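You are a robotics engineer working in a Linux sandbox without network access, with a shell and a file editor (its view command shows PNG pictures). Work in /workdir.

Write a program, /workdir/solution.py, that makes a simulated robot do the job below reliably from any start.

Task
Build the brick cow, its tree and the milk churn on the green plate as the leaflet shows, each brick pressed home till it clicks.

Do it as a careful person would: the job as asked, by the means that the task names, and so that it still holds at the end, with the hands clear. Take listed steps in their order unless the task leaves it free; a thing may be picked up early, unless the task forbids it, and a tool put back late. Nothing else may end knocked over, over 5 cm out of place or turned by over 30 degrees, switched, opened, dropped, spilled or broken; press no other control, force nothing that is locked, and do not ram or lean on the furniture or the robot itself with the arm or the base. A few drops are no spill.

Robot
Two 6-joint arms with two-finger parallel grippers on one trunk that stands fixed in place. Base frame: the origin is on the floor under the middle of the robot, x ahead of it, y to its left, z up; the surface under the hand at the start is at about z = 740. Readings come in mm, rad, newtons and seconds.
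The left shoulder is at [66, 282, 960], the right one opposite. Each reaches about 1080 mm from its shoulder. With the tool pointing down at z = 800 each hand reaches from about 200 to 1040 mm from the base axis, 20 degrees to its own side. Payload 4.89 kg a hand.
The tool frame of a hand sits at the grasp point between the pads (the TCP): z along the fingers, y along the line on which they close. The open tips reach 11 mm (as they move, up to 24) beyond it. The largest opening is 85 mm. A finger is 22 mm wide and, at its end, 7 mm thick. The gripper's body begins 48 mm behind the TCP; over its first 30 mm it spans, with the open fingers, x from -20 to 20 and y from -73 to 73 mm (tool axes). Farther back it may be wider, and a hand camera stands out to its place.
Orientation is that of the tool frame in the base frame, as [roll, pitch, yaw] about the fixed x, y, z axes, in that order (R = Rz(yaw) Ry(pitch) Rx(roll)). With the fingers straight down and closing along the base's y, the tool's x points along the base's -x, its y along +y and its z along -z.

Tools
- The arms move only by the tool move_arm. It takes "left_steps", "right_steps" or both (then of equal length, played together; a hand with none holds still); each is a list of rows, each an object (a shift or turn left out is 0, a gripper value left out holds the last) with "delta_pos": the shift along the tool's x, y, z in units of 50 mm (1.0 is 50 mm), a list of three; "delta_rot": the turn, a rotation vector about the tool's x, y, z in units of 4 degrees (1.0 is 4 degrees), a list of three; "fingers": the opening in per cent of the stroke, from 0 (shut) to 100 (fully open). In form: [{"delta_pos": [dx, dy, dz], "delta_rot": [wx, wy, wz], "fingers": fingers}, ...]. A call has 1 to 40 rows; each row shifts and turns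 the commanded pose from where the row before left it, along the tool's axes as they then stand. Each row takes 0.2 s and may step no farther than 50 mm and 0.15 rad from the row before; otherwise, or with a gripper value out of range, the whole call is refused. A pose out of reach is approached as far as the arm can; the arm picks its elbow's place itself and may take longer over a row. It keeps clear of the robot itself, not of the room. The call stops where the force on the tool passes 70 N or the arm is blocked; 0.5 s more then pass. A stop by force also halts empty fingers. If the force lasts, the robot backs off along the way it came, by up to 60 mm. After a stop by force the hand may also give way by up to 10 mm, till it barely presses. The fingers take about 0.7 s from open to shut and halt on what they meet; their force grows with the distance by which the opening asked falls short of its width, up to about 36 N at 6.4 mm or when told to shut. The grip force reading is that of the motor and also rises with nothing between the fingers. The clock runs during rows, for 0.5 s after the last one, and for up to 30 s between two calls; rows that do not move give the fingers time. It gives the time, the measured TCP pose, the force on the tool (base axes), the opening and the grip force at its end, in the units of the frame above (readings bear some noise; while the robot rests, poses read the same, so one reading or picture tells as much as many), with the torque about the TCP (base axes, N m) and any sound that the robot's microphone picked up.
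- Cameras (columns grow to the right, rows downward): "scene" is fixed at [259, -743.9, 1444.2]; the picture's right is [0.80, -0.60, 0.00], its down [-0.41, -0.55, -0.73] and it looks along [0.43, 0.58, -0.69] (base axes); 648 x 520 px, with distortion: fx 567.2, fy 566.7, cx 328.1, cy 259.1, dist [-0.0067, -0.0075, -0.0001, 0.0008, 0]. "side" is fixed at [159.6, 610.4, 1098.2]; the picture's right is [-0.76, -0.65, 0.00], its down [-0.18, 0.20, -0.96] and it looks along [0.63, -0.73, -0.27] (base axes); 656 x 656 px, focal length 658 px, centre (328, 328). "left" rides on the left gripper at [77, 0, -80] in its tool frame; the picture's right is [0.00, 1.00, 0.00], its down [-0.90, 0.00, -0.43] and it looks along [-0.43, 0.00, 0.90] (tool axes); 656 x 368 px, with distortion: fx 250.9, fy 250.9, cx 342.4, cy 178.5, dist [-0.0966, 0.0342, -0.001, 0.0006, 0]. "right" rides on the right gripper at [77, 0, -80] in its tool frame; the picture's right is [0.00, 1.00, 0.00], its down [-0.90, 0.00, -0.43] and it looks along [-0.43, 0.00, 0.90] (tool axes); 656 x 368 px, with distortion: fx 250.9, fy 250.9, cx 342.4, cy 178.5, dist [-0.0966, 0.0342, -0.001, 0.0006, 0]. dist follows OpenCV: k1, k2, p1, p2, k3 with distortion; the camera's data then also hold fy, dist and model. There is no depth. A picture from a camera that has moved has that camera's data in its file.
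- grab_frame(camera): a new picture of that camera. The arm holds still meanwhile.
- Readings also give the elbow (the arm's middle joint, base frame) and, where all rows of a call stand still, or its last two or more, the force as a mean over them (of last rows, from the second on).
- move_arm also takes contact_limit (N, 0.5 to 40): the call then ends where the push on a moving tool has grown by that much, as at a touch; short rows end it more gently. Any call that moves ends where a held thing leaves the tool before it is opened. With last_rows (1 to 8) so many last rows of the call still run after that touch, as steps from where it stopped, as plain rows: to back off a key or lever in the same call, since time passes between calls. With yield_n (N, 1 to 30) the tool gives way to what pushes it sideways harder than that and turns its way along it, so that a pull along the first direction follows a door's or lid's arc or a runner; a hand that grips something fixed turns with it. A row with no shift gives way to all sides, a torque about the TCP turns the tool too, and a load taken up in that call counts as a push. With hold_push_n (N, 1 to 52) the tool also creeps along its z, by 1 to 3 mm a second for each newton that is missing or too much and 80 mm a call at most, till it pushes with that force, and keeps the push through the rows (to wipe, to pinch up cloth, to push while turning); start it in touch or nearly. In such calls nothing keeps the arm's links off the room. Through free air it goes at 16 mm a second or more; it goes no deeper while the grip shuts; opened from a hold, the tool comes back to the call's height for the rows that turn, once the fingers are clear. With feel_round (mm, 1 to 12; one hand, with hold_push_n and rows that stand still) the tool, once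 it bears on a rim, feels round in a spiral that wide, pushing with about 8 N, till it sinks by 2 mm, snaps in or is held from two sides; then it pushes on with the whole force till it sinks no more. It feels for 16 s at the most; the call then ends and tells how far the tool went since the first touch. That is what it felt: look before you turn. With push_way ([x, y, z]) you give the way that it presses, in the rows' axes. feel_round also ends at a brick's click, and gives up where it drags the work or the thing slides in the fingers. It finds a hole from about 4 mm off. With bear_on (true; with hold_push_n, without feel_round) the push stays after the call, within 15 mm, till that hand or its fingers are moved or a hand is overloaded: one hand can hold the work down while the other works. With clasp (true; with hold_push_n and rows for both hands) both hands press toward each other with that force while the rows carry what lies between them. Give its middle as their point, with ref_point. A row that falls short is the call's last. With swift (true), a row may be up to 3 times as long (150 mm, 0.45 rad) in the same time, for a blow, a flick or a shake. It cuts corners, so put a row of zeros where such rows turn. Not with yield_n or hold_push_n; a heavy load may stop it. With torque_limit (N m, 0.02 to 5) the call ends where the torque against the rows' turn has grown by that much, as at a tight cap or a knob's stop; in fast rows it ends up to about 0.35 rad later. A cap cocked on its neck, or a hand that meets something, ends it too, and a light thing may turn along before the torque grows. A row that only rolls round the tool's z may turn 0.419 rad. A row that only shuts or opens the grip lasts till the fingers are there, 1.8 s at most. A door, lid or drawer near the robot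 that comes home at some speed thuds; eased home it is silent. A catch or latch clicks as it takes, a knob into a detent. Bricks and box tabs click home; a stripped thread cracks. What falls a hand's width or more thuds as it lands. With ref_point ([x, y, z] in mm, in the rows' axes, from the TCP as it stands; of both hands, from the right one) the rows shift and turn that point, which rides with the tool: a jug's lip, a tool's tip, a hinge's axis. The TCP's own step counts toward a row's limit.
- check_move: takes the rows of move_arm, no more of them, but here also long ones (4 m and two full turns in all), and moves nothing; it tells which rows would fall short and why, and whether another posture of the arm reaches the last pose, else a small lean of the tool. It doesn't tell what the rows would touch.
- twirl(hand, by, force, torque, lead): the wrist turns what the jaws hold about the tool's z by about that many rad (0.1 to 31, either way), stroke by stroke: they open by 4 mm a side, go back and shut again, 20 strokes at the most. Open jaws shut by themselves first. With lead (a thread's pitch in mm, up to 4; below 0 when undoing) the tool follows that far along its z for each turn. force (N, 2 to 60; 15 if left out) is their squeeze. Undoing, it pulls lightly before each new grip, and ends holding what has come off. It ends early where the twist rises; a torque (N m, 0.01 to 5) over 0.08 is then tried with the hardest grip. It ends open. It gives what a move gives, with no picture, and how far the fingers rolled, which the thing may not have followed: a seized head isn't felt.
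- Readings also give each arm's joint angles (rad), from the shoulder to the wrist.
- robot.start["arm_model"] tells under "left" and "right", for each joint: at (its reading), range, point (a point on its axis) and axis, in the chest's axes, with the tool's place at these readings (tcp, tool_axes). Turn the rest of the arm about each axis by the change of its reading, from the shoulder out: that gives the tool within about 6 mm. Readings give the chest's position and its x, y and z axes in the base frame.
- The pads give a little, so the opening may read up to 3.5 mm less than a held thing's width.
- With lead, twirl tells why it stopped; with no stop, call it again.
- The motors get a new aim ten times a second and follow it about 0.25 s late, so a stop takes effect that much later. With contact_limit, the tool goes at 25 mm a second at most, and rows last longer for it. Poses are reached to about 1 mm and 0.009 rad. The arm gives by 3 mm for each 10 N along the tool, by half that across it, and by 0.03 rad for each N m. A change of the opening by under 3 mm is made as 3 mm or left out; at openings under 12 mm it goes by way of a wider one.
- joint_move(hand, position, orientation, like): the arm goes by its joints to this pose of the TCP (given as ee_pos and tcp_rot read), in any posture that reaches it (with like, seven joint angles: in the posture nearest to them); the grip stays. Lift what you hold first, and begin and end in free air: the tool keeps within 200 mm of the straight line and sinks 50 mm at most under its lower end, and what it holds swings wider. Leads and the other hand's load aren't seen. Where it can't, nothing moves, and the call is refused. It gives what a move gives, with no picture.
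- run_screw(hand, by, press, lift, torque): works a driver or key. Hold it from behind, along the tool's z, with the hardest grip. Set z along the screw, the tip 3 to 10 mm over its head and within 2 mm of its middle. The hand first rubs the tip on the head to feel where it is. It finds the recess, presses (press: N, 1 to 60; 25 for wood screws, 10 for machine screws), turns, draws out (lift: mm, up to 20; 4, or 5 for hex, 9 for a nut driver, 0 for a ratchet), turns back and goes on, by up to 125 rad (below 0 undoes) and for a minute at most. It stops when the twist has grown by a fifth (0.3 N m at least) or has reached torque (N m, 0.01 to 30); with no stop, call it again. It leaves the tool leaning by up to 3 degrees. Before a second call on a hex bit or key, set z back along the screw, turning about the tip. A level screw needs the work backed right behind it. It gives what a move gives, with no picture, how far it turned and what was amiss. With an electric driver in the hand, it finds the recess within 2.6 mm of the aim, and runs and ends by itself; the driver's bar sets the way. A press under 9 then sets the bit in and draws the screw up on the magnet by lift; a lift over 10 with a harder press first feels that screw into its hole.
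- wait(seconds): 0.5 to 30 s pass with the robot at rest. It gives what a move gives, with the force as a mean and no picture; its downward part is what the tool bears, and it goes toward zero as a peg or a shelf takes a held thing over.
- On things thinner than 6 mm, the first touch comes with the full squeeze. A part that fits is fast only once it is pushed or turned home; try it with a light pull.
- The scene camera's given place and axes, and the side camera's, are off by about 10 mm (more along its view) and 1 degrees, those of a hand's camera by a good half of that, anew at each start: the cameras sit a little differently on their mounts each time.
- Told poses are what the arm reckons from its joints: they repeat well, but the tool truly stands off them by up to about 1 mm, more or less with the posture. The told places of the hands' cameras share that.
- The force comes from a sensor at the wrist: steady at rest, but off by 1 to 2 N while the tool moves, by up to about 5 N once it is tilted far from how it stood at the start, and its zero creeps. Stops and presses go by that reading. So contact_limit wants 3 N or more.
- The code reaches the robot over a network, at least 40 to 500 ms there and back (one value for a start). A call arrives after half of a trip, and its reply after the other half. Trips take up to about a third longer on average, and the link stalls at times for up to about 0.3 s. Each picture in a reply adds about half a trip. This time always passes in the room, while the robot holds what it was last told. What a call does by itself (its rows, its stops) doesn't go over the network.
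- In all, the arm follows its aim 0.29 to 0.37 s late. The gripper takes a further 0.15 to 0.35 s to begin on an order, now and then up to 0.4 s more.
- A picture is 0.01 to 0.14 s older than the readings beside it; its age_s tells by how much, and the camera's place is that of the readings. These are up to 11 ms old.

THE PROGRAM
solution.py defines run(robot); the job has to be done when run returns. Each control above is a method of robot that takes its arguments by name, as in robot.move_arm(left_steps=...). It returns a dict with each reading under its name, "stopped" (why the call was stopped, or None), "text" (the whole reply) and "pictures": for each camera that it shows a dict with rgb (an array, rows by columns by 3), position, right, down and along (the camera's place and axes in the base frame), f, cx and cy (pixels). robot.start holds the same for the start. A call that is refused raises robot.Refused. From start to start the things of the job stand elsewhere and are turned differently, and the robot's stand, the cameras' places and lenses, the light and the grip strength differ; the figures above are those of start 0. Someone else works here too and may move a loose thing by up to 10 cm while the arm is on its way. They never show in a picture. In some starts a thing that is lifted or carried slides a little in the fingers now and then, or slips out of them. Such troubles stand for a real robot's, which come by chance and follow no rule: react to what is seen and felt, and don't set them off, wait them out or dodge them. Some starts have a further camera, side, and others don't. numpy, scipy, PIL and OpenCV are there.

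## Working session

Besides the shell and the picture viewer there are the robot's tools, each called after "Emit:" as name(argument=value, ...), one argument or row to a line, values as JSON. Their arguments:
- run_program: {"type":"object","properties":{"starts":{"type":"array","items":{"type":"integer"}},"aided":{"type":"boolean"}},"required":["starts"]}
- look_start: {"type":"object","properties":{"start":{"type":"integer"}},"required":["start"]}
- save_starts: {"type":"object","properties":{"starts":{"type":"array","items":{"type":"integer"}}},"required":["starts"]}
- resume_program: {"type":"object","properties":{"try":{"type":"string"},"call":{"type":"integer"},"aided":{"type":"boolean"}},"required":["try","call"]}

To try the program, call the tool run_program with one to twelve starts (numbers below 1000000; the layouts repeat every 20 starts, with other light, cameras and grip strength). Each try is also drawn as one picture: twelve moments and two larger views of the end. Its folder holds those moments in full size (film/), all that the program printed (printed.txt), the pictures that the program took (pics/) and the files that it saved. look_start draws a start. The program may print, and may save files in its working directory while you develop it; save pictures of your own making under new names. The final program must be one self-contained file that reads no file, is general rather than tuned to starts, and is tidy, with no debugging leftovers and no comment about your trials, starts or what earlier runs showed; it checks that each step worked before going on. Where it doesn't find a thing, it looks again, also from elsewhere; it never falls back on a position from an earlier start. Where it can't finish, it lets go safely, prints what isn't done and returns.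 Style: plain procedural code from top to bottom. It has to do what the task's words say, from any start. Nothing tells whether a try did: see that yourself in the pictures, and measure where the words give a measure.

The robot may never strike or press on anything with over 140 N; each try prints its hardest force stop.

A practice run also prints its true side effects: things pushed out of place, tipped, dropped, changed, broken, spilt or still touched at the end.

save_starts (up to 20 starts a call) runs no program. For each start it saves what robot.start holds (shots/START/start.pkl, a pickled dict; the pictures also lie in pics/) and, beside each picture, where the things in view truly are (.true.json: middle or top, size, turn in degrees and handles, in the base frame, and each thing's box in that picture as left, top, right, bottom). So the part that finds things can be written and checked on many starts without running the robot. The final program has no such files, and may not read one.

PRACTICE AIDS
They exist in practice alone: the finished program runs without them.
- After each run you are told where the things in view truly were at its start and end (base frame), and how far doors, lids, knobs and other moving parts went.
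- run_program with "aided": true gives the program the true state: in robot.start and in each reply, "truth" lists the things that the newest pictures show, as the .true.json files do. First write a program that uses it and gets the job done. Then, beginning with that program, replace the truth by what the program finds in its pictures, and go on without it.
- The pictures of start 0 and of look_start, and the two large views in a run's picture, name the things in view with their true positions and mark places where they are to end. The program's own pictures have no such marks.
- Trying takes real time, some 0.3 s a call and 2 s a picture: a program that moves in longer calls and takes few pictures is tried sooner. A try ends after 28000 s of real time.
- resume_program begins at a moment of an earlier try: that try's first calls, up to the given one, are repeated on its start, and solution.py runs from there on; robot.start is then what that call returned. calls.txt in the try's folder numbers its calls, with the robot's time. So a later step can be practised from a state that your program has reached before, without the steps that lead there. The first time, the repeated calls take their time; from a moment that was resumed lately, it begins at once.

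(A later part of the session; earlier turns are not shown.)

```bash
cd /workdir; cat src/1_head.py src/2_arm.py
```

```text
"""Builds the brick cow, its tree and the milk churn on the green plate.

The hand cameras survey the table and are calibrated on the plate's studs. Each
brick is then found again from close by, gripped, lined up over its studs and
pressed till it clicks. Lengths are in mm, angles in rad, poses are 4 x 4 matrices.
"""
from itertools import product

import cv2
import numpy as np
from scipy.ndimage import gaussian_filter
from scipy.optimize import least_squares, linear_sum_assignment
from scipy.spatial.transform import Rotation

PITCH, BRICK, THIN = 16.0, 19.2, 6.4
STUD_HEIGHT, STUD_RADIUS, HOLE_RADIUS = 4.5, 4.7, 2.7

# Bright rings by their inner and outer radius and how far out they are compared: a stud's top and a tube on an underside.
STUD_RING, TUBE_RING = (HOLE_RADIUS, np.inf, 4.3), (5.2, 6.6, 8.4)

# Colour, shape, studs along x, studs along y, height. A part's frame is at the middle of its underside.
PLATE = 'green base plate'
KINDS = {
    PLATE: ('green', 'box', 12, 8, THIN),
    'black 2x2': ('black', 'box', 2, 2, BRICK),
    'white 2x2': ('pale', 'box', 2, 2, BRICK),
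    'white 2x4': ('pale', 'box', 4, 2, BRICK),
    'white 2x6': ('pale', 'box', 6, 2, BRICK),
    'white 2x4 plate': ('pale', 'box', 4, 2, THIN),
    'brown 2x2': ('brown', 'box', 2, 2, BRICK),
    'brown 2x3': ('brown', 'box', 3, 2, BRICK),
    'brown 2x4': ('brown', 'box', 4, 2, BRICK),
    'brown round': ('brown', 'round', 2, 2, BRICK),
    'red 2x3': ('red', 'box', 3, 2, BRICK),
    'pink slope': ('pink', 'slope', 2, 2, BRICK),
    'yellow round': ('yellow', 'round', 1, 1, BRICK),
    'grey round': ('pale', 'round', 2, 2, BRICK),
    'lime 4x4 plate': ('lime', 'box', 4, 4, THIN),
    'lime 2x2': ('lime', 'box', 2, 2, BRICK),
}

# The leaflet, in its order: the part, its middle in studs from the plate's corner,
# the height of its underside over the plate in bricks, and its quarter turns.
LEAFLET = [
    ('black 2x2', 1, 2, 0, 0), ('black 2x2', 5, 2, 0, 0),
    ('white 2x2', 1, 2, 1, 0), ('white 2x2', 5, 2, 1, 0),
    ('white 2x6', 3, 2, 2, 0),
    ('brown 2x2', 1, 2, 3, 0), ('white 2x2', 3, 2, 3, 0), ('brown 2x3', 5.5, 2, 3, 0),
    ('red 2x3', 5.5, 2, 4, 0), ('white 2x4 plate', 2, 2, 4, 0),
    ('white 2x4', 6, 2, 5, 0),
    ('brown 2x4', 5, 2, 6, 1), ('pink slope', 7, 2, 6, 0),
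    ('yellow round', 5.5, 0.5, 7, 0), ('yellow round', 5.5, 3.5, 7, 0),
    ('brown round', 10, 6, 0, 0), ('grey round', 11, 1, 0, 0),
    ('brown round', 10, 6, 1, 0),
    ('lime 4x4 plate', 10, 6, 2, 0),
    ('lime 2x2', 10, 6, 7 / 3, 0),
]

SIDE = {'left': 1, 'right': -1}
SHOULDERS = {'left': (60, 420, 960), 'right': (60, -420, 960)}
TABLE_GUESS = 740.0
HOVER, ENTERED = 7.0, 2.3  # heights over the seat: where a press begins, and below which the studs have entered
RUN_IN = 45.0  # how far the hand goes along its fingers to take a fallen part
OFFSETS = [(0, 0), (0, 0), (0.8, 0), (-0.8, 0), (0, 0.8), (0, -0.8)]
GRID_X, GRID_Y = np.arange(280.0, 1200, 2), np.arange(-850.0, 850, 2)
CAMERA_MOUNT = np.array([[0, -0.90278, -0.43010, 77], [1, 0, 0, 0], [0, -0.43010, 0.90278, -80], [0, 0, 0, 1]])

# What the program knows as it goes; run() fills it.
state = {}
inv = np.linalg.inv


# ---------------------------------------------------------------- poses and shapes

def frame(position, rotation):
    pose = np.eye(4)
    pose[:3, :3], pose[:3, 3] = rotation.as_matrix(), position
    return pose


def flat(x, y, z, yaw=0.0):
    c, s = np.cos(yaw), np.sin(yaw)
    return np.array([[c, -s, 0, x], [s, c, 0, y], [0, 0, 1, z], [0, 0, 0, 1]])


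def stance(x, y, z, yaw=0.0, tilt=0.0):
    """A tool pose with the fingers down, or tilted towards the yaw's direction, and the camera behind them."""
    return frame((x, y, z), Rotation.from_euler('yz', [np.pi - tilt, yaw]))


def nudge(six):
    return frame(six[:3], Rotation.from_rotvec(six[3:6]))


def six_of(pose):
    return np.r_[pose[:3, 3], Rotation.from_matrix(pose[:3, :3]).as_rotvec()]


def carry(pose, points):
    return points @ pose[:3, :3].T + pose[:3, 3]


def wrap(angle):
    return (angle + np.pi) % (2 * np.pi) - np.pi


def heading(pose):
    return np.arctan2(-pose[0, 1], pose[1, 1])


def half_size(kind):
    return np.array(KINDS[kind][2:4]) * PITCH / 2 - 0.1


def symmetry(kind):
    """The smallest turn that leaves a part looking the same."""
    _, shape, along, across, _ = KINDS[kind]
    return 2 * np.pi if shape == 'slope' else np.pi / 2 if along == across else np.pi


def lattice(along, across):
    return PITCH * np.array([[i - (along - 1) / 2, j - (across - 1) / 2] for i in range(along) for j in range(across)])


def studs_of(kind):
    cells = lattice(*KINDS[kind][2:4])
    return cells[cells[:, 0] < 0] if KINDS[kind][1] == 'slope' else cells


def outside(kind, xy):
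    """How far points of a part's own frame lie outside its footprint; below 0 inside."""
    if KINDS[kind][1] == 'round':
        return np.hypot(xy[..., 0], xy[..., 1]) - half_size(kind)[0]
    over = np.abs(xy[..., :2]) - half_size(kind)
    return np.linalg.norm(np.maximum(over, 0), axis=-1) + np.minimum(over.max(-1), 0)


def circle(count):
    angles = (np.arange(count) + 0.5) * 2 * np.pi / count
    return np.stack([np.cos(angles), np.sin(angles)], 1)


def top_outline(kind):
    """Points round a part's level top, 2 mm apart, and their outward normals."""
    shape, (a, b) = KINDS[kind][1], half_size(kind)
    if shape == 'round':
        normals = circle(int(np.pi * a))
        return a * normals, normals
    front = 0 if shape == 'slope' else a
    edge = [(x, s * b, 0, s) for s in (-1, 1) for x in np.arange(2 - a, front - 1, 2)]
    edge += [(x, y, s, 0) for x, s in ((-a, -1), (front, 1)) for y in np.arange(2 - b, b - 1, 2)]
    return np.array(edge)[:, :2], np.array(edge)[:, 2:]


def box_corners(low, high):
    return np.array([[x, y, z] for x in (low[0], high[0]) for y in (low[1], high[1]) for z in (low[2], high[2])], float)


def part_corners(kind, pose):
    return carry(pose, box_corners((*-half_size(kind), 0), (*half_size(kind), KINDS[kind][4] + STUD_HEIGHT)))


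def hull_points(kind):
    """Points that span a part: the corners or rims of its body, and the rims of its studs."""
    (a, b), shape, height = half_size(kind), KINDS[kind][1], KINDS[kind][4]
    foot = a * circle(20) if shape == 'round' else np.array([[-a, -b], [-a, b], [a, b], [a, -b]])
    top = np.minimum(foot, (0, b)) if shape == 'slope' else foot
    studs = (studs_of(kind)[:, None] + STUD_RADIUS * circle(8)).reshape(-1, 2)
    rings = ((foot, 0), (foot, 4), (top, height), (studs, height + STUD_HEIGHT))
    return np.vstack([np.c_[ring, np.full(len(ring), z)] for ring, z in rings])


def box_skin(low, high, spacing):
    axes = [np.linspace(a, b, 2 + int(abs(b - a) / spacing)) for a, b in zip(low, high)]
    grid = np.stack(np.meshgrid(*axes), -1).reshape(-1, 3)
    return grid[((grid == low) | (grid == high)).any(1)]


def fingertip(opening):
    """How far the fingertips reach beyond the TCP."""
    return np.sqrt(57 ** 2 - (opening / 2 - 6) ** 2) - 32.8


def gripper_boxes(opening):
    """Boxes in the tool frame that hold the pads, the knuckles, the body, the wrist and the camera."""
    tip, half = fingertip(opening), opening / 2
    boxes = [((-11, s * half, tip - 38), (11, s * (half + 7.5), tip)) for s in (-1, 1)]
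    boxes += [((-11, s * half, tip - 38), (11, s * (half + 12), tip - 24)) for s in (-1, 1)]
    boxes += [((-20, s * half, tip - 62), (20, s * (half + 32), tip - 36)) for s in (-1, 1)]
    return boxes + [((-20, -75, -103), (20, 75, -48)), ((-56, -45, -300), (45, 45, -84)), ((38, -22, -116), (97, 22, -84))]


def built_parts():
    return [(kind, state['plate'] @ seat) for kind, seat in state['built']]


def missing():
    """The kinds of the parts that are neither built nor known to stand loose."""
    wanted = [kind for kind, *_ in LEAFLET[len(state['built']):]]
    for part in state['loose']:
        wanted.remove(part['kind'])
    return wanted


def obstacles(without=None):
    """All that stands on the table, as kinds and poses."""
    things = [(part['kind'], part['pose']) for part in state['loose'] if part is not without]
    return things + ([] if state['plate'] is None else [(PLATE, state['plate'])] + built_parts())


def hand_skin(opening, held=None):
    """Points all over the gripper, and over the part that it holds, in the tool frame."""
    opening = round(opening)
    if opening not in state['skins']:
        state['skins'][opening] = np.vstack([box_skin(*box, 3 if i < 2 else 8) for i, box in enumerate(gripper_boxes(opening))])
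    if held is None:
        return state['skins'][opening]
    half = half_size(held['kind'])
    return np.vstack([state['skins'][opening], carry(held['grip'], box_skin((*-half, 0), (*half, KINDS[held['kind']][4]), 7))])


def clearance(pose, skin, things, under=False):
    """The room between these points of the tool and the things or the leaning leaflet.

    Room above a thing counts threefold. Room under it counts only if asked, less what it takes to lift a part off studs."""
    points = carry(pose, skin)
    if points[:, 2].min() < state['table'] + 0.6:
        return 0
    foot = state['foot'][np.searchsorted(GRID_Y[:-1], points[:, 1])]
    room = (foot + 0.55 * (points[:, 2] - state['table']) - points[:, 0]).min() - 6
    for kind, place in things:
        top = place[2, 3] + KINDS[kind][4]
        if np.hypot(*(place - pose)[:2, 3]) < 170 + half_size(kind)[0] and top > pose[2, 3] - 80:
            low = points[points[:, 2] < top + 15]
            if len(low):
                beside, above = outside(kind, carry(inv(place), low)), 3 * (low[:, 2] - top)
                beside = np.maximum(beside, place[2, 3] - 7 - low[:, 2]) if under else beside
                room = min(room, np.maximum(beside, above).min(), np.maximum(beside + 3.2, above - 3 * STUD_HEIGHT).min())
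    return room


# ---------------------------------------------------------------- the arms

def forearm_end(hand, pose):
    """Where the wrist begins for this tool pose, from the shoulder, and which way the arm then points."""
    wrist = pose[:3, 3] - 242.2 * pose[:3, 2] - SHOULDERS[hand]
    azimuth = np.arctan2(wrist[1], wrist[0]) + SIDE[hand] * np.arcsin(134 / max(np.hypot(*wrist[:2]), 134))
    link = np.cross(pose[:3, 2], [-np.sin(azimuth), np.cos(azimuth), 0])
    return wrist - 100 * link / np.linalg.norm(link), azimuth


def arm_span(hand, pose):
    """How far the upper arm and forearm have to stretch for this tool pose, and which way the arm then points."""
    joint, azimuth = forearm_end(hand, pose)
    return np.hypot(joint[0] * np.cos(azimuth) + joint[1] * np.sin(azimuth), joint[2]), azimuth


def wrist_clear(hand, pose):
    """Whether the forearm's end, which hangs low behind a tilted tool, keeps off what is built."""
    if pose[2, 2] < -0.95:
        return True
    joint = forearm_end(hand, pose)[0] + SHOULDERS[hand]
    return all(place[2, 3] < joint[2] - 80 or np.hypot(*(place[:2, 3] - joint[:2])) > 230 for _, place in built_parts())


def reachable(hand, pose):
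    span, azimuth = arm_span(hand, pose)
    return (250 < span < 805 and abs(wrap(heading(pose) - azimuth)) < 2.7
            and SIDE[hand] * pose[1, 3] > -270 and wrist_clear(hand, pose))


def drawn_in(hand, pose):
    """The pose, shifted towards the shoulder as far as the arm's length asks."""
    while arm_span(hand, pose)[0] > 804:
        azimuth = arm_span(hand, pose)[1]
        pose = flat(-3 * np.cos(azimuth), -3 * np.sin(azimuth), 0) @ pose
    return pose


def raised(pose, by):
    return flat(0, 0, by) @ pose


def reading(hand, name):
    return state['reply'][f'{hand}_{name}']


def tool(hand):
    return frame(reading(hand, 'ee_pos'), Rotation.from_euler('xyz', reading(hand, 'tcp_rot')))


def between(hand, start, goal, step=45):
    """Poses along the straight way, one for each row, turning the way round that the wrist allows."""
    yaws = [azimuth + wrap(heading(pose) - azimuth) for pose in (start, goal) for azimuth in [arm_span(hand, pose)[1]]]
    first, last = (flat(0, 0, 0, -yaw) @ pose for yaw, pose in zip(yaws, (start, goal)))
    lean, shift, turn = six_of(inv(first) @ last)[3:], (goal - start)[:3, 3], yaws[1] - yaws[0]
    count = int(max(np.linalg.norm(shift) / step, np.hypot(turn, np.linalg.norm(lean)) / 0.135)) + 1
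    return [flat(*(start[:3, 3] + t * shift), yaws[0] + t * turn)
            @ frame((0, 0, 0), Rotation.from_matrix(first[:3, :3]) * Rotation.from_rotvec(t * lean))
            for t in np.arange(1, count + 1) / count]


def send(hand, rows, **limits):
    """Plays rows, 40 to a call. False if a call was stopped."""
    for first in range(0, len(rows), 40):
        state['reply'] = state['robot'].move_arm(**{hand + '_steps': rows[first:first + 40]}, **limits)
        for sound in state['heard']:
            state['heard'][sound] += str(state['reply'].get('heard')).count(sound)
        if state['reply'].get('heard') or state['reply']['stopped']: trace('reply', state['reply'].get('heard'), str(state['reply']['stopped'])[:75])  # DEV
        if state['reply']['stopped']:
            state['aim'][hand] = tool(hand)
            return False
    return True


def move(hand, *goals, opening=None, pressing=False, step=45, **limits):
    """Goes through the poses in straight lines, resting at each. The rows count from the last aim, which a pressing tool lags behind."""
    rows = []
    for goal in goals:
        poses = [state['aim'][hand]] + between(hand, state['aim'][hand], goal, step)
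        rows += [{'delta_pos': (six[:3] / 50).tolist(), 'delta_rot': (np.degrees(six[3:]) / 4).tolist()}
                 for six in (six_of(inv(a) @ b) for a, b in zip(poses, poses[1:]))] + [{}]
        state['aim'][hand] = goal
    if opening is not None:
        rows[0]['fingers'] = min(100.0, opening / 0.851)
    if not send(hand, rows, **limits):
        return False
    if pressing:
        return True
    miss = six_of(inv(goals[-1]) @ tool(hand))
    distance, turn = np.linalg.norm(miss[:3]), np.linalg.norm(miss[3:])
    state['aim'][hand] = goals[-1] @ nudge(miss / 2 if distance < 1.2 and turn < 0.015 else miss)
    if not (distance < 4 and turn < 0.03): trace('!missed', hand, miss, goals[-1][:3, 3], np.array(reading(hand, 'wrist_force')))  # DEV
    return distance < 4 and turn < 0.03


def set_fingers(hand, opening):
    send(hand, [{'fingers': min(100.0, opening / 0.851)}])
    return reading(hand, 'gripper_width')


def holding():
    """Whether the fingers still have the part between them."""
    held = state['held']
    return held is not None and abs(reading(held['hand'], 'gripper_width') - held['width']) < 4


def travel(hand, goal, opening=None):
    """Up, across and down to the goal, as low as all that stands on the table allows."""
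    if hand != state['busy']:
        park()
        state['busy'] = hand
    skin = hand_skin(max(reading(hand, 'gripper_width'), opening or 0), state['held'])
    things = obstacles()
    for _ in range(2):
        start = state['aim'][hand]
        for height in state['table'] + np.arange(70, 330, 15):
            way = [drawn_in(hand, raised(pose, max(0, height - pose[2, 3]))) for pose in (start, goal)]
            farthest = max(between(hand, *way), key=lambda pose: arm_span(hand, pose)[0])
            if arm_span(hand, farthest)[0] > 810:
                way.insert(1, drawn_in(hand, farthest))
            poses = way[:1] + [pose for leg in zip(way, way[1:]) for pose in between(hand, *leg, 20)]
            if all(clearance(pose, skin, things) > 20 and wrist_clear(hand, pose) for pose in poses):
                break
        if way[0][2, 3] > start[2, 3] + 1 and opening is not None:
            move(hand, way.pop(0))
        way = [pose for pose in way if min(abs(pose - end).max() for end in (start, goal)) > 1]
        if move(hand, *way, goal, opening=opening, step=45 if state['held'] is None else 25):
            return True
        if state['held'] is not None and not holding():
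            break
    return False


def park():
    hand = state['busy']
    if hand is not None:
        travel(hand, stance(500, 540 * SIDE[hand], 1000))
    state['busy'] = None
```

```bash
cd /workdir; cat src/3_see.py
```

```text
# ---------------------------------------------------------------- pictures

# Log colour against the bare table: red over green, blue over green and brightness, each with its spread.
TINTS = {
    'table': ((0.02, -0.02, -0.15), (0.07, 0.085, 0.45)),
    'pale': ((-0.09, 0.29, -0.15), (0.07, 0.08, 0.45)),
    'black': ((-0.02, 0.20, -1.90), (0.10, 0.14, 0.35)),
    'brown': ((0.43, -0.30, -1.30), (0.12, 0.17, 0.35)),
    'red': ((1.45, 0.07, -1.20), (0.30, 0.20, 0.40)),
    'pink': ((0.35, 0.42, -0.10), (0.14, 0.12, 0.35)),
    'yellow': ((0.32, -1.25, -0.80), (0.13, 0.35, 0.40)),
    'lime': ((-0.33, -1.25, -0.70), (0.10, 0.35, 0.40)),
    'green': ((-1.30, -0.58, -1.20), (0.28, 0.20, 0.45)),
}


def tint_of(rgb):
    logs = np.log(cv2.GaussianBlur(rgb, (0, 0), 1.0) + 12)
    return np.dstack([logs[..., 0] - logs[..., 1], logs[..., 2] - logs[..., 1], logs.mean(-1)])


def look(hand):
    """Takes a picture and keeps with it the pose of the tool and the colour class of each pixel."""
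    picture = state['robot'].grab_frame(camera=hand)['pictures'][hand]
    axes = np.array([picture['right'], picture['down'], picture['along']]).T
    rgb = picture['rgb'].astype(np.float32)
    tint = tint_of(rgb)
    wood = tint[(abs(tint[..., 0] - 0.17) < 0.17) & (abs(tint[..., 1] + 0.42) < 0.25) & (tint[..., 2] > 4)]
    if len(wood) > 3000:
        state['wood'][hand] = np.median(wood[wood[:, 2] >= np.median(wood[:, 2])], axis=0)
    tint -= state['wood'][hand]
    misfit = [(((tint - np.float32(mean)) / np.float32(spread)) ** 2).sum(-1) + 2 * np.log(np.prod(spread))
              for mean, spread in TINTS.values()]
    view = {'hand': hand, 'opening': reading(hand, 'gripper_width'),
            'tool': frame(reading(hand, 'ee_pos'), Rotation.from_matrix(axes @ CAMERA_MOUNT[:3, :3].T)),
            'image': cv2.GaussianBlur(16 * np.sqrt(rgb + 4), (0, 0), 0.6), 'colour': np.uint8(np.argmin(misfit, axis=0)),
            'focal': np.array([picture['f'], picture.get('fy', picture['f'])]),
            'centre': np.array([picture['cx'], picture['cy']]), 'dist': np.array(picture.get('dist', np.zeros(5)))}
    return masked(view)


def camera_of(view):
    return view['tool'] @ state['mount'][view['hand']]


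def pixels(view, points):
    """Where points of the camera's own frame fall in the picture."""
    depth = np.maximum(points[..., 2], 1e-3)
    x, y = np.clip(points[..., 0] / depth, -2, 2), np.clip(points[..., 1] / depth, -2, 2)
    k1, k2, p1, p2, k3 = view['dist']
    r = x * x + y * y
    radial = 1 + r * (k1 + r * (k2 + r * k3))
    bent = [x * radial + 2 * p1 * x * y + p2 * (r + 2 * x * x), y * radial + p1 * (r + 2 * y * y) + 2 * p2 * x * y]
    return np.stack(bent, -1) * view['focal'] + view['centre']


def sample(image, uv):
    uv = uv.astype(np.float32)
    return cv2.remap(image, uv[..., 0], uv[..., 1], cv2.INTER_LINEAR)


def covered(view, bodies):
    """The pixels that these convex bodies cover, each given by its corners."""
    mask = np.zeros(view['colour'].shape, np.uint8)
    for corners in bodies:
        points = carry(inv(camera_of(view)), (corners[:, None] + corners[None]).reshape(-1, 3) / 2)
        if points[:, 2].min() > 0:
            cv2.fillConvexPoly(mask, cv2.convexHull(pixels(view, points).round().astype(np.int32)), 1)
    return mask


def masked(view, parts=()):
    """The view, with all that the gripper and these parts cover marked as unseen."""
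    boxes = [carry(view['tool'], box_corners(*box)) for box in gripper_boxes(view['opening'])[:7]]
    mask = 1 - covered(view, boxes + [part_corners(*part) for part in parts])
    return {**view, 'seen': cv2.erode(mask, np.ones((5, 5), np.uint8), borderValue=0).astype(np.float32)}


def painted(view, colour):
    return (view['colour'] == list(TINTS).index(colour)).astype(np.float32)


def from_above(views, xs, ys, z, layers):
    """Resamples each view on a level grid; gives the mean of layers(view, uv), the nearest views counting most."""
    grid = np.stack(np.meshgrid(xs, ys, [z], indexing='ij'), -1)[:, :, 0]
    total, weights = 0.0, np.zeros(grid.shape[:2], np.float32)
    for view in views:
        camera = camera_of(view)
        steep = (camera[2, 3] - z) / np.linalg.norm(grid - camera[:3, 3], axis=-1)
        if steep.max() > 0.6:
            uv = pixels(view, carry(inv(camera), grid))
            weight = (sample(view['seen'], uv) > 0.99) * np.maximum(steep - 0.55, 0) ** 2
            if weight.any():
                total = total + layers(view, uv) * weight[..., None]
                weights += weight
    return (total / np.maximum(weights, 1e-9)[..., None]).astype(np.float32), weights


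# ---------------------------------------------------------------- finding parts

def ring_layer(view, uv, inner, outer, reach):
    """How much each spot looks like the middle of a bright ring round a dark hole, from -1 to 1."""
    grey, half = sample(view['image'], uv).mean(-1), int(reach)
    radius = np.hypot(*np.mgrid[-half:half + 1, -half:half + 1])
    disc = (radius < reach) / np.float32((radius < reach).sum())
    ring = np.tanh(radius - inner) - np.tanh(radius - outer)
    ring -= (ring * disc).sum()
    ring /= np.sqrt((ring ** 2 * disc).sum())
    variance = cv2.filter2D(grey ** 2, -1, disc) - cv2.filter2D(grey, -1, disc) ** 2
    return (cv2.filter2D(grey, -1, ring * disc) / np.sqrt(np.maximum(variance, 0) + 6))[..., None]


def top_layers(view, uv, colour):
    """The edges' direction as cosine and sine of its double, and 1 or -1 for having the colour or not."""
    image = sample(view['image'], uv)
    gx, gy = np.gradient(image, axis=(0, 1))
    strength = (gx * gx + gy * gy).sum(-1) + 60
    return np.dstack([(gx * gx - gy * gy).sum(-1) / strength, 2 * (gx * gy).sum(-1) / strength,
                      2 * sample(painted(view, colour), uv) - 1])


def filling(views, kind, pose):
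    """How many more of the pixels in a part's outline show its colour than the bare table."""
    return sum(((painted(view, KINDS[kind][0]) - painted(view, 'table')) * view['seen']
                * covered(view, [carry(pose, hull_points(kind))])).sum() for view in views)


def scan(views, kind, places, z, yaws=None):
    """Tries an upright part at each place and yaw. Gives the best one's merit, its share of full evidence and its pose.

    A slope's top looks the same both ways round, so its outline decides that."""
    colour, shape, _, _, height = KINDS[kind]
    reach = np.linalg.norm(half_size(kind))
    if yaws is None:
        yaws = np.arange(0, symmetry(kind), 2.5 / reach)
    low = np.floor(places.min(0) - reach - 12)
    xs, ys = (np.arange(a, b + reach + 12) for a, b in zip(low, places.max(0)))
    holes = from_above(views, xs, ys, z + height + STUD_HEIGHT, lambda view, uv: ring_layer(view, uv, *STUD_RING) - 0.25)[0]
    tops = from_above(views, xs, ys, z + height, lambda view, uv: top_layers(view, uv, colour))[0]
    if tops.shape[-1] < 3:
        return 0.0, 0.0, flat(*places[0], z)
    holes, (cosine, sine, dye) = holes.ravel(), tops.reshape(-1, 3).T.copy()
    studs, (rim, normals) = studs_of(kind), top_outline(kind)
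    face = (lattice(*KINDS[kind][2:4])[:, None] + 6 * circle(4)).reshape(-1, 2)
    face = face[outside(kind, face) < -1]
    index = np.round(places - low).astype(int) @ [len(ys), 1]
    best = (-np.inf, None)
    for yaw in yaws:
        turn = flat(0, 0, 0, yaw)[:2, :2].T
        at_studs, at_rim, at_face = (index[:, None] + np.round(points @ turn).astype(int) @ [len(ys), 1]
                                     for points in (studs, rim, face))
        double = 2 * (np.arctan2(normals[:, 1], normals[:, 0]) + yaw)
        score = 2 * holes[at_studs].sum(1) + 0.12 * dye[at_face].sum(1)
        score += 0.08 * (cosine[at_rim] @ np.cos(double) + sine[at_rim] @ np.sin(double) - 0.35 * len(rim))
        if score.max() > best[0]:
            best = (score.max(), flat(*places[score.argmax()], z, yaw))
    share = max(best[0], 0) / (1.5 * len(studs) + 0.12 * len(face) + 0.052 * len(rim))
    if shape == 'slope':
        return best[0] * share, share, max(best[1], best[1] @ flat(-PITCH, 0, 0, np.pi), key=lambda pose: filling(views, kind, pose))
    return best[0] * share, share, best[1]


def square_round(xy, span):
    steps = np.arange(-span, span + 1)
    return np.round(xy[:2]) + np.stack(np.meshgrid(steps, steps), -1).reshape(-1, 2)


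def edge_model(kind, pose=np.eye(4)):
    """A part's stud holes and top outline as rows of point, outward normal and 1 for a hole."""
    studs, height = studs_of(kind), KINDS[kind][4]
    ring = circle(8 if kind == PLATE else 16)
    rows = [(*(stud + HOLE_RADIUS * n), height + STUD_HEIGHT, *n, 0, 1) for stud in studs for n in ring]
    rows = np.array(rows + [(*point, height, *n, 0, 0) for point, n in zip(*top_outline(kind))])
    return np.c_[carry(pose, rows[:, :3]), rows[:, 3:6] @ pose[:3, :3].T, rows[:, 6]]


def in_sight(model, eye, parts):
    """Which points of an edge model no body or stud of the parts hides from the eye."""
    free = np.ones(len(model), bool)
    for kind, pose in parts:
        points, height = carry(inv(pose), model[:, :3]), KINDS[kind][4]
        rays = carry(inv(pose), eye) - points
        rays /= np.maximum(rays[:, 2:], 1e-3)
        for level in np.linspace(0, height, 6):
            rise = level - points[:, 2:]
            free &= (rise[:, 0] < 0.5) | (outside(kind, points + rise * rays) > 2)
        for level in height + STUD_HEIGHT * np.array([0.01, 0.5, 1]):
            rise = level - points[:, 2:]
            gaps = np.linalg.norm((points + rise * rays)[:, None, :2] - studs_of(kind), axis=-1).min(1)
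            free &= (rise[:, 0] < 0.01) | (gaps > STUD_RADIUS + 1)
    return free


def find_edges(view, model, pose, reach):
    """Seeks each model point's edge along its normal. Gives the spots, the normals in the picture and the strengths."""
    points, normals, hole = model[:, :3], model[:, 3:6], model[:, 6:] > 0
    uv = pixels(view, carry(pose, points))
    along = pixels(view, carry(pose, points + 0.1 * np.cross([0, 0, 1], normals))) - uv
    across = np.c_[-along[:, 1], along[:, 0]] / np.maximum(np.linalg.norm(along, axis=1, keepdims=True), 1e-9)
    steps = np.arange(-reach - 1, reach + 1.01, 0.5)
    profile = sample(view['image'], uv[:, None] + steps[:, None] * across[:, None])
    slope, steps = profile[:, 2:] - profile[:, :-2], steps[2:-2]
    slope = np.where(hole, slope.sum(-1) / np.sqrt(3), np.linalg.norm(slope, axis=-1))
    before, here, after = slope[:, :-2], slope[:, 1:-1], slope[:, 2:]
    peaks = ((here >= before) & (here > after)) * here
    best = (np.arange(len(uv)), np.argmax(peaks * np.exp(-0.5 * (steps / reach) ** 2), axis=1))
    offset = steps[best[1]] + 0.25 * (before - after)[best] / np.minimum((before - 2 * here + after)[best], -1e-6)
    seen = sample(view['seen'], uv[None])[0] > 0.99
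    return uv + offset[:, None] * across, across, np.where(peaks[best] > 2, peaks[best], 0) * seen, seen


def fit(view, parts, pivot, slack, reaches=(3, 2, 1.5, 1.5), within=np.inf):
    """Moves the parts as one till their edges lie on the picture's, by about the slack of each of the pivot's six axes.

    Gives that move about the pivot, and the share of the visible points that found their edge.
    Two further unknowns take up how much the blur widens holes and outlines."""
    parts = [(kind, inv(pivot) @ pose) for kind, pose in parts]
    start = inv(camera_of(view)) @ pivot
    model = np.vstack([edge_model(*part) for part in parts])
    model = model[np.linalg.norm(model[:, :3], axis=1) < within]
    model = model[in_sight(model, inv(start)[:3, 3], parts)]
    unknowns, widening = np.zeros(8), np.array([model[:, 6], 1 - model[:, 6]])
    if len(model) < 8:
        return unknowns[:6], 0.0
    hold = np.diag(0.5 / np.maximum([*slack, 0.3, 0.3], 1e-7) ** 2)
    for reach in reaches:
        spots, across, strength, seen = find_edges(view, model, start @ nudge(unknowns), reach)
        for _ in range(3):
            miss, *moved = [((pixels(view, carry(start @ nudge(unknowns + step), model[:, :3])) - spots) * across).sum(1)
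                            for step in 1e-4 * np.eye(7, 8, -1)]
            slopes = np.vstack([(np.array(moved) - miss) / 1e-4, widening])
            miss += unknowns[6:] @ widening
            weighted = slopes * np.minimum(strength / 12, 1) / (1 + (4 * miss / reach) ** 2)
            unknowns -= np.linalg.solve(weighted @ slopes.T + hold, weighted @ miss + hold @ unknowns)
    return unknowns[:6], ((strength > 0) & (abs(miss) < 0.8)).sum() / max(seen.sum(), 20)


def colour_layers(view, uv):
    return np.dstack([sample(painted(view, colour), uv) for colour in TINTS])


def colour_map(views):
    """The colour that most views give to each cell of the table's grid; -1 where none sees it."""
    shares, weights = from_above(views, GRID_X, GRID_Y, state['table'] + 12, colour_layers)
    return np.where(weights > 0, shares.argmax(-1), -1)


def patches(mask, least):
    """The cells of each connected patch of the grid that covers at least so many square mm, the largest first."""
    count, labels, stats, _ = cv2.connectedComponentsWithStats(np.uint8(mask))
    found = [np.nonzero(labels == k) for k in range(1, count) if 4 * stats[k, 4] >= least]
    return sorted((np.c_[GRID_X[i], GRID_Y[j]] for i, j in found), key=len, reverse=True)


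def cell_of(xy):
    return np.searchsorted(GRID_X[:-1], xy[..., 0]), np.searchsorted(GRID_Y[:-1], xy[..., 1])


def plate_in(colours):
    """The rough pose of a green patch of the plate's size, or None."""
    for cells in patches(colours == list(TINTS).index('green'), 12000):
        middle, sides, angle = cv2.minAreaRect(np.float32(cells))
        if abs(np.sort(sides)[::-1] - 2 * half_size(PLATE)).max() < 25:
            return flat(*middle, state['table'], np.radians(angle + 90 * (sides[1] > sides[0])))
    return None


def rim_agrees(view, plate):
    """Whether the plate's green ends where this pose says; the studs alone look the same one stud farther on."""
    points, normals = top_outline(PLATE)
    wrong = 0
    for colour, by in (('table', -9), ('green', 9)):
        uv = pixels(view, carry(inv(camera_of(view)) @ plate, np.c_[points + by * normals, np.full(len(points), 5)]))[None]
        wrong += ((sample(painted(view, colour), uv) > 0.5) & (sample(view['seen'], uv) > 0.99)).sum()
    trace('rim', wrong)  # DEV
    return wrong < 15


def leaflet_foot(colours):
    """For each y of the grid, the x at which the leaflet or the wall begins."""
    solid = np.uint8((colours > 0) & (colours != list(TINTS).index('brown')))
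    cv2.fillConvexPoly(solid, cv2.convexHull(np.int32(cell_of(part_corners(PLATE, state['plate']))[::-1]).T.copy()), 0)
    solid = cv2.morphologyEx(solid, cv2.MORPH_CLOSE, np.ones((3, 3)))
    cv2.drawContours(solid, cv2.findContours(solid, cv2.RETR_EXTERNAL, cv2.CHAIN_APPROX_SIMPLE)[0], -1, 1, -1)
    foot = np.full(len(GRID_Y), 2 * GRID_X[-1])
    for cells in patches(cv2.morphologyEx(solid, cv2.MORPH_OPEN, np.ones((25, 25)), borderValue=0), 10000):
        if np.ptp(cells[:, 1]) > 280 and cells[:, 0].mean() > state['plate'][0, 3]:
            np.minimum.at(foot, cell_of(cells)[1], cells[:, 0])
    return cv2.erode(foot[None], np.ones((1, 21)))[0]


def middles(kind, cells):
    """The spots, 1 mm apart, that lie deep enough in a patch to be the middle of such a part."""
    low = cells.min(0) - 6
    mask = np.zeros(np.int32(cells.max(0) - low + 7), np.uint8)
    mask[tuple(np.int32(cells - low).T)] = 1
    mask = cv2.morphologyEx(cv2.dilate(mask, np.ones((3, 3))), cv2.MORPH_CLOSE, np.ones((7, 7)))
    return low + np.argwhere(cv2.distanceTransform(mask, cv2.DIST_L2, 3) > 0.6 * half_size(kind).min())


def beyond(cells, kind, pose):
    """The cells that lie clear of an upright part."""
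    return cells[outside(kind, carry(inv(pose), np.c_[cells, np.zeros(len(cells))])) > 6]


def readings_of(views, colour, cells):
    """Splits what is new in a patch into parts. For each, gives the merit and pose of every kind that it could be."""
    found = []
    for part in state['loose']:
        cells = beyond(cells, part['kind'], part['pose'])
    while len(cells) > 30:
        tries = {kind: scan(views, kind, places, state['table']) for kind in KINDS if KINDS[kind][0] == colour
                 for places in [middles(kind, cells)] if len(places)}
        tries = {kind: (merit, pose) for kind, (merit, share, pose) in tries.items() if share > 0.3}
        if not tries:
            break
        best = max(tries, key=lambda kind: tries[kind][0])
        merit, pose = tries[best]
        found.append({kind: one for kind, one in tries.items()
                      if one[0] > 0.7 * merit and outside(best, (inv(pose) @ one[1])[:2, 3]) < 0})
        cells = beyond(cells, best, pose)
    return found


def has_room(kind, pose):
    """Whether a part that stands like this is clear of the plate and the other parts, so that it can't be leaning on them."""
    points = carry(pose, np.c_[top_outline(kind)[0], top_outline(kind)[0][:, 0] * 0])
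    return all(outside(other, carry(inv(place), points)).min() > 3 for other, place in obstacles() if place[2, 3] < state['table'] + 3)


def still_there(views, part):
    yaws = heading(part['pose']) + np.array([-0.04, 0, 0.04])
    return scan(views, part['kind'], square_round(part['pose'][:2, 3], 2), part['pose'][2, 3], yaws)[1] > 0.45


def take_stock(views):
    """Renews the list of parts that stand upright on the table in the area that the views show well."""
    views = [masked(view, built_parts()) for view in views]
    colours = colour_map(views)
    shown = cv2.erode(cv2.morphologyEx(np.uint8(colours >= 0), cv2.MORPH_CLOSE, np.ones((61, 61))), np.ones((35, 35))) > 0
    state['loose'] = [part for part in state['loose'] if not shown[cell_of(part['pose'][:2, 3])] or still_there(views, part)]
    found = []
    for index, colour in list(enumerate(TINTS))[1:-1]:
        mask = np.uint8((colours == index) & (GRID_X[:, None] < state['foot']))
        for cells in patches(cv2.morphologyEx(mask, cv2.MORPH_OPEN, np.ones((4, 4))), 120):
            if len(cells) < 2500 and shown[cell_of(cells.mean(0))]:
                found += readings_of(views, colour, cells)
    wanted = missing()
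    merits = np.array([[one.get(kind, (0,))[0] for kind in wanted] for one in found]).reshape(len(found), len(wanted))
    for row, column in zip(*linear_sum_assignment(merits, maximize=True)):
        if merits[row, column] > 0 and has_room(wanted[column], found[row][wanted[column]][1]):
            state['loose'].append({'kind': wanted[column], 'pose': found[row][wanted[column]][1]})
    trace('stock', len(found), len(state['loose']), 'of', 20 - len(state['built']), missing())  # DEV
```

```bash
cd /workdir; cat src/4_survey.py src/5_plan.py
```

```text
# ---------------------------------------------------------------- looking round

def survey_height():
    return max([state['table'] + 190] + [pose[2, 3] + 80 for _, pose in built_parts()])


def survey(shift=0):
    """Pictures of the whole table in front of the robot, each hand taking its own side."""
    views = []
    columns = [('right', -100), ('right', -350), ('right', -600), ('left', 150), ('left', 400)]
    for number, (hand, y) in enumerate(columns):
        rows = [(470, 0), (590, 0), (710, 0), (830, 0), (830, 0.4)]
        for x, tilt in rows[::-1] if number % 2 else rows:
            if travel(hand, drawn_in(hand, stance(x - abs(shift), y + 2 * shift, survey_height(), 0, tilt))):
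                views.append(look(hand))
    return views


def hand_for(xy):
    """The hand that looks at a spot: the one at work, if it gets there easily."""
    hand = state['busy']
    if hand is None or SIDE[hand] * xy[1] < -150 or arm_span(hand, stance(*xy, 800))[0] > 840:
        return 'left' if xy[1] > 0 else 'right'
    return hand


def views_round(xy):
    """Pictures of the table round a spot."""
    hand, views = hand_for(xy), []
    for dx, dy in ((-70, -80), (40, -80), (150, -80), (150, 80), (40, 80), (-70, 80)):
        pose = drawn_in(hand, stance(np.clip(xy[0] + dx, 430, 880), xy[1] + dy, survey_height(), 0, 0.3 * (xy[0] + dx > 880)))
        if clearance(pose, hand_skin(85), []) > 10 and travel(hand, pose, 85):
            views.append(look(hand))
    return views


def views_of(hand, point, sides):
    """Pictures of a point from these sides, each given as the tool's turn from the arm's line, its tilt and the distance."""
    azimuth, views = arm_span(hand, stance(*point[:2], 850))[1], []
    for yaw, tilt, distance in sides:
        pose = stance(0, 0, 0, azimuth + yaw, tilt)
        pose[:3, 3] = point - carry(pose @ CAMERA_MOUNT, np.array([0, -0.2, 1]) * distance)
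        poses = (drawn_in(hand, raised(pose, up)) for up in range(0, 200, 10))
        pose = next((pose for pose in poses if clearance(pose, hand_skin(85), obstacles()) > 25 and wrist_clear(hand, pose)), None)
        if pose is not None and arm_span(hand, pose)[0] > 200 and travel(hand, pose):
            views.append(look(hand))
    return views


def find_plate():
    """Finds the plate again after it has been moved. Gives the views that show it, or None."""
    for shift in (None, 0):
        views = views_round(state['plate'][:2, 3]) if shift is None else survey(shift)
        rough = plate_in(colour_map(views))
        if rough is not None:
            yaw = heading(state['plate']) + wrap(2 * (heading(rough) - heading(state['plate']))) / 2
            state['plate'] = scan(views, PLATE, square_round(rough[:2, 3], 20), state['table'], yaw + np.radians(np.arange(-4, 4.1)))[2]
            trace('!plate found', deg6(state['plate']))  # DEV
            return views
    return None


def calibrate(hand):
    """Finds how the hand's camera sits from pictures of the plate's studs. Gives the plate's pose, or None."""
    plate = state['plate']
    views = views_of(hand, plate[:3, 3], [(0, 0, 207), (1.1, 0, 177), (1.1, 0.4, 197), (0, 0.4, 177),
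                                          (0, -0.3, 197), (-1.1, 0, 177), (-1.1, 0.4, 197)])
    if len(views) < 5:
        return None
    places, yaws = square_round(plate[:2, 3], 18), heading(plate) + np.radians([-3, -1.5, 0, 1.5, 3])
    sightings = [max((scan([view], PLATE, places, plate[2, 3] + dz, yaws) for dz in range(-15, 16, 5)),
                     key=lambda found: found[0])[2] for view in views]
    for _ in range(2):
        seen = [inv(camera_of(view)) @ pose @ nudge(fit(view, [(PLATE, pose)], pose, (10, 10, 10, 0.1, 0.1, 0.1), (4, 3, 2, 2, 1.5, 1.5))[0])
                for view, pose in zip(views, sightings)]

        def misses(both):
            return np.concatenate([six_of(inv(plate @ nudge(both[6:])) @ view['tool'] @ CAMERA_MOUNT @ nudge(both) @ pose)
                                   * (1, 1, 0.5, 60, 60, 150) for view, pose in zip(views, seen)])

        best = least_squares(misses, np.zeros(12), loss='soft_l1', f_scale=0.3, x_scale=(1, 1, 1, 0.01, 0.01, 0.01) * 2)
        state['mount'][hand], plate = CAMERA_MOUNT @ nudge(best.x), plate @ nudge(best.x[6:])
        views, sightings = [masked(view) for view in views], [plate] * len(views)
    trace('calibrated', hand, deg6(nudge(best.x)), 'plate', deg6(plate), 'worst', abs(best.fun).reshape(-1, 6).max(1))  # DEV
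    if (abs(best.fun).reshape(-1, 6).max(1) > 0.9).sum() < 2:
        return plate
    state['mount'][hand] = CAMERA_MOUNT
    return None


def mark_areas(colours):
    """Notes where parts may be put, which is among the others, and where fallen ones are sought: on all the bare table."""
    corners = np.vstack([part_corners(*thing) for thing in obstacles()])
    among = cv2.fillConvexPoly(np.zeros(colours.shape, np.uint8), cv2.convexHull(np.int32(cell_of(corners)[::-1]).T.copy()), 1)
    state['work area'] = 2 * cv2.distanceTransform(among, cv2.DIST_L2, 5)
    bare = np.uint8(colours == 0) | cv2.dilate(among, np.ones((31, 31)))
    state['search area'] = cv2.erode(bare, np.ones((25, 25))) * (GRID_X[:, None] < state['foot'] - 8)


def get_ready():
    """Surveys the table, calibrates both cameras and lists the loose parts. Gives the survey's views, or None."""
    state['busy'] = 'left'
    for shift in (0, 50, -50):
        state['plate'] = None
        views = survey(shift)
        colours = colour_map(views)
        state['plate'] = plate_in(colours)
        if state['plate'] is None:
            continue
        state['foot'] = leaflet_foot(colours)
        plates = [calibrate(hand) for hand in ('left', 'right')]
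        if all(plate is not None for plate in plates):
            state['plate'], state['table'] = plates[1], np.mean([plate[2, 3] for plate in plates])
            colours = colour_map([masked(view) for view in views])
            state['foot'] = leaflet_foot(colours)
            take_stock(views)
            mark_areas(colours)
            return views
    return None


# ---------------------------------------------------------------- planning

def seat_of(step):
    """A leaflet step's pose in the plate's frame."""
    _, u, v, level, quarters = step
    return flat((u - 6) * PITCH, (v - 4) * PITCH, THIN + level * BRICK, quarters * np.pi / 2)


def studs_under(kind, seat, built):
    """The studs that a part sits on, in its own frame."""
    below = [(PLATE, np.eye(4))] + built
    studs = np.vstack([carry(inv(seat) @ pose, np.c_[studs_of(other), np.full(len(studs_of(other)), KINDS[other][4])])
                       for other, pose in below])
    return studs[(abs(studs[:, 2]) < 1) & (outside(kind, studs) < 0)]


def grasps(kind):
    """The ways to hold a part: a cost, the tool's pose in the part's frame, the frame of the pinch and the width."""
    shape, height, half = KINDS[kind][1], KINDS[kind][4], half_size(kind)
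    count = {'box': 4, 'slope': 2, 'round': 24 if half[0] > 10 else 12}[shape]
    ways = []
    for yaw in np.arange(count) * 2 * np.pi / count:
        length, width = 2 * (half if abs(np.cos(yaw)) > 0.5 else half[::-1])
        offsets = [offset for offset in (0, 8, -8, 24, -24) if offset == 0 or abs(offset) < length / 2 - 14]
        for tilt in np.radians([0, 15, -15, 30, -30]) if width < 70 else []:
            for offset in offsets:
                pinch = flat(0, 0, 0, yaw) @ flat(offset, 0, height / 2)
                lowest = (6.5 if height == BRICK else 1.2) - height / 2
                tip = fingertip(width)
                pose = pinch @ stance((6 - tip) * np.sin(tilt), 0, lowest + tip * np.cos(tilt) + 11 * abs(np.sin(tilt)), 0, tilt)
                cost = (tilt / 0.26) ** 2 * (1.5 if height == BRICK else 6) + 1.5 * (width > length)
                ways.append({'cost': cost, 'pose': pose, 'pinch': pinch, 'width': width})
    return ways


def strain(hand, pose):
    """What a working pose costs the arm: more if it has failed repeatedly, infinite if it or the pose above it is out of reach."""
    if not (reachable(hand, pose) and reachable(hand, raised(pose, 35))):
        return np.inf
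    span, azimuth = arm_span(hand, pose)
    failures = sum(hand == other and abs((pose - there) * (60, 60, 60, 1)).max() < 7 for other, there in state['failed'])
    return 0.1 * wrap(heading(pose) - azimuth) ** 2 + max(span - 760, 0) / 60 + 2 * max(failures - 1, 0)


def crowding(pose, width, things):
    """What the lack of room costs a grasp; infinite if the fingers don't fit."""
    room = min(clearance(pose, hand_skin(width + more), things) for more in (0, 7))
    return np.inf if room < 2 else 0.3 * max(7 - room, 0)


def cheapest(options):
    """The best of (cost, plan, poses with the things round them), looking at the room only where it matters."""
    best = None
    for cost, plan, stops in sorted((one for one in options if one[0] < np.inf), key=lambda one: one[0]):
        if best is not None and cost >= best['cost']:
            break
        for pose, things in stops:
            cost += crowding(pose, plan['grasp']['width'], things) if cost < np.inf else 0
        if cost < (np.inf if best is None else best['cost']):
            best = {**plan, 'cost': cost}
    return best


def ways_to_seat(kind, seat, plate, built):
    """Each hand, grasp and turn of the part that can reach the seat, with its cost and the tool's pose there."""
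    middle = studs_under(kind, seat, built).mean(0)
    turn = np.pi / 6 if half_size(kind)[0] < 10 else symmetry(kind)
    ways = []
    for grasp in grasps(kind):
        for spin in (flat(0, 0, 0, yaw) for yaw in np.arange(0, 6.28, turn)):
            off_middle = np.hypot(*((spin @ grasp['pinch'])[:2, 3] - middle[:2]))
            pose = plate @ seat @ spin @ grasp['pose']
            for hand in SIDE if off_middle < 10 else []:
                cost = grasp['cost'] + 0.4 * off_middle + strain(hand, pose)
                if cost < np.inf:
                    ways.append((cost, {'hand': hand, 'grasp': grasp, 'seat': seat @ spin}, pose))
    return ways


def direct_plan(parts, ways):
    """The best way for one hand to take one of the parts straight to its seat, or None."""
    options = []
    for part in parts:
        things = obstacles(part)
        for cost, plan, pose in ways:
            pick = part['pose'] @ plan['grasp']['pose']
            cost += strain(plan['hand'], pick) + 0.3 * (plan['hand'] != state['busy'])
            options.append((cost, {**plan, 'part': part}, [(pick, things), (pose, things)]))
    return cheapest(options)


def free_spots(part, near):
    """Spots on the table with room for the part and the fingers, the nearest to the given place first."""
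    radius = np.linalg.norm(half_size(part['kind']))
    spots = np.stack(np.meshgrid(GRID_X[::10], GRID_Y[::10], [state['table']]), -1).reshape(-1, 3)
    spots = spots[state['work area'][cell_of(spots)] > radius]
    room = state['foot'][cell_of(spots)[1]] - spots[:, 0] - 40
    for kind, pose in obstacles(part):
        room = np.minimum(room, outside(kind, carry(inv(pose), spots)) - (25 if kind == PLATE else 0))
    order = np.argsort(np.linalg.norm(spots[:, :2] - near, axis=1) + 12 * np.maximum(radius + 35 - room, 0))
    return spots[order][room[order] > radius + 5]


def moving_plan(part, pose):
    """The best way for one hand to move a loose part to a pose on the table, or None."""
    things, options = obstacles(part), []
    for grasp in grasps(part['kind']):
        stops = [(where @ grasp['pose'], things) for where in (part['pose'], pose)]
        for hand in SIDE:
            cost = 0.5 * grasp['cost'] + 0.1 * np.hypot(*grasp['pinch'][:2, 3]) + sum(strain(hand, stop) for stop, _ in stops)
            options.append((cost, {'hand': hand, 'grasp': grasp, 'part': part, 'spot': pose}, stops))
    return cheapest(options)


def relay_plan(parts, ways):
    """The best way to put one of the parts where a hand can take it to its seat well, or None."""
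    best = None
    for part in parts:
        start = part['pose']
        for spot in free_spots(part, (0.75 * state['plate'][0, 3] + 100, 0))[:36:3]:
            for yaw in heading(start) + np.array([0, 0.7, -0.7, 1.6, -1.6]):
                first = moving_plan(part, flat(*spot, yaw))
                if first is not None and (best is None or first['cost'] + ways[0][0] < best['cost'] - 0.3):
                    part['pose'] = first['spot']
                    second = direct_plan([part], ways)
                    part['pose'] = start
                    if second is not None and (best is None or first['cost'] + second['cost'] < best['cost']):
                        best = {**first, 'cost': first['cost'] + second['cost']}
            if best is not None and best['cost'] < ways[0][0] + 2:
                return best
    return best


def clearing_plan(part):
    """The best way to take a close neighbour of the part out of the fingers' way, or None."""
    others = [other for other in state['loose'] if other is not part]
    gaps = [outside(part['kind'], carry(inv(part['pose']), part_corners(other['kind'], other['pose']))).min() for other in others]
    for gap, other in sorted(zip(gaps, others), key=lambda pair: pair[0]):
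        for spot in free_spots(other, other['pose'][:2, 3])[:12] if gap < 30 else []:
            plan = moving_plan(other, flat(*spot, heading(other['pose'])))
            if plan is not None:
                return plan
    return None


def plan_step(kind, seat):
    parts = [part for part in state['loose'] if part['kind'] == kind]
    parts = [part for part in parts if part['pose'][2, 3] > state['table'] + 3] or parts
    things = [(PLATE, state['plate'])] + built_parts()
    ways = ways_to_seat(kind, seat, state['plate'], state['built'])
    ways = sorted(((cost, plan, pose) for cost, plan, pose in ways if clearance(pose, hand_skin(plan['grasp']['width']), things) > 2),
                  key=lambda way: way[0])
    if not (ways and parts):
        return None
    direct = direct_plan(parts, ways)
    if direct is not None and direct['cost'] < ways[0][0] + 4:
        return direct
    relay = relay_plan(parts, ways)
    if direct is None:
        return relay or clearing_plan(parts[0])
    return relay if relay is not None and relay['cost'] + 2.5 < direct['cost'] else direct


def pressing_plan(top):
    """The best hand and pose for resting the shut fingertips on the studs at this pose, tilted ones by their edge; or None."""
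    things, options = obstacles(), []
    for tilt, yaw, hand in product((0, 0.2, -0.2, 0.4, -0.4), np.arange(4) * np.pi / 2, SIDE):
        pose = top @ stance(0, 0, 0, yaw, tilt) @ flat(-11 * np.sign(tilt), 0, 5 * abs(tilt) - fingertip(0))
        cost = strain(hand, pose) + 40 * tilt ** 2 + 0.5 * (hand != state['busy'])
        cost += 0.1 * abs(wrap(heading(pose) - heading(state['aim'][hand])))
        options.append((cost, {'hand': hand, 'pose': pose, 'grasp': {'width': 0}}, [(raised(pose, 4), things)]))
    return cheapest(options)


def building_cost(plate):
    """How awkward the seats are for the arms with the plate counted this way round."""
    built, total = [], 0
    for step in LEAFLET:
        things = [(kind, plate @ seat) for kind, seat in built]
        best = cheapest((cost, plan, [(pose, things)]) for cost, plan, pose in ways_to_seat(step[0], seat_of(step), plate, built))
        total += 1000 if best is None else best['cost']
        built.append((step[0], seat_of(step)))
    return total
```

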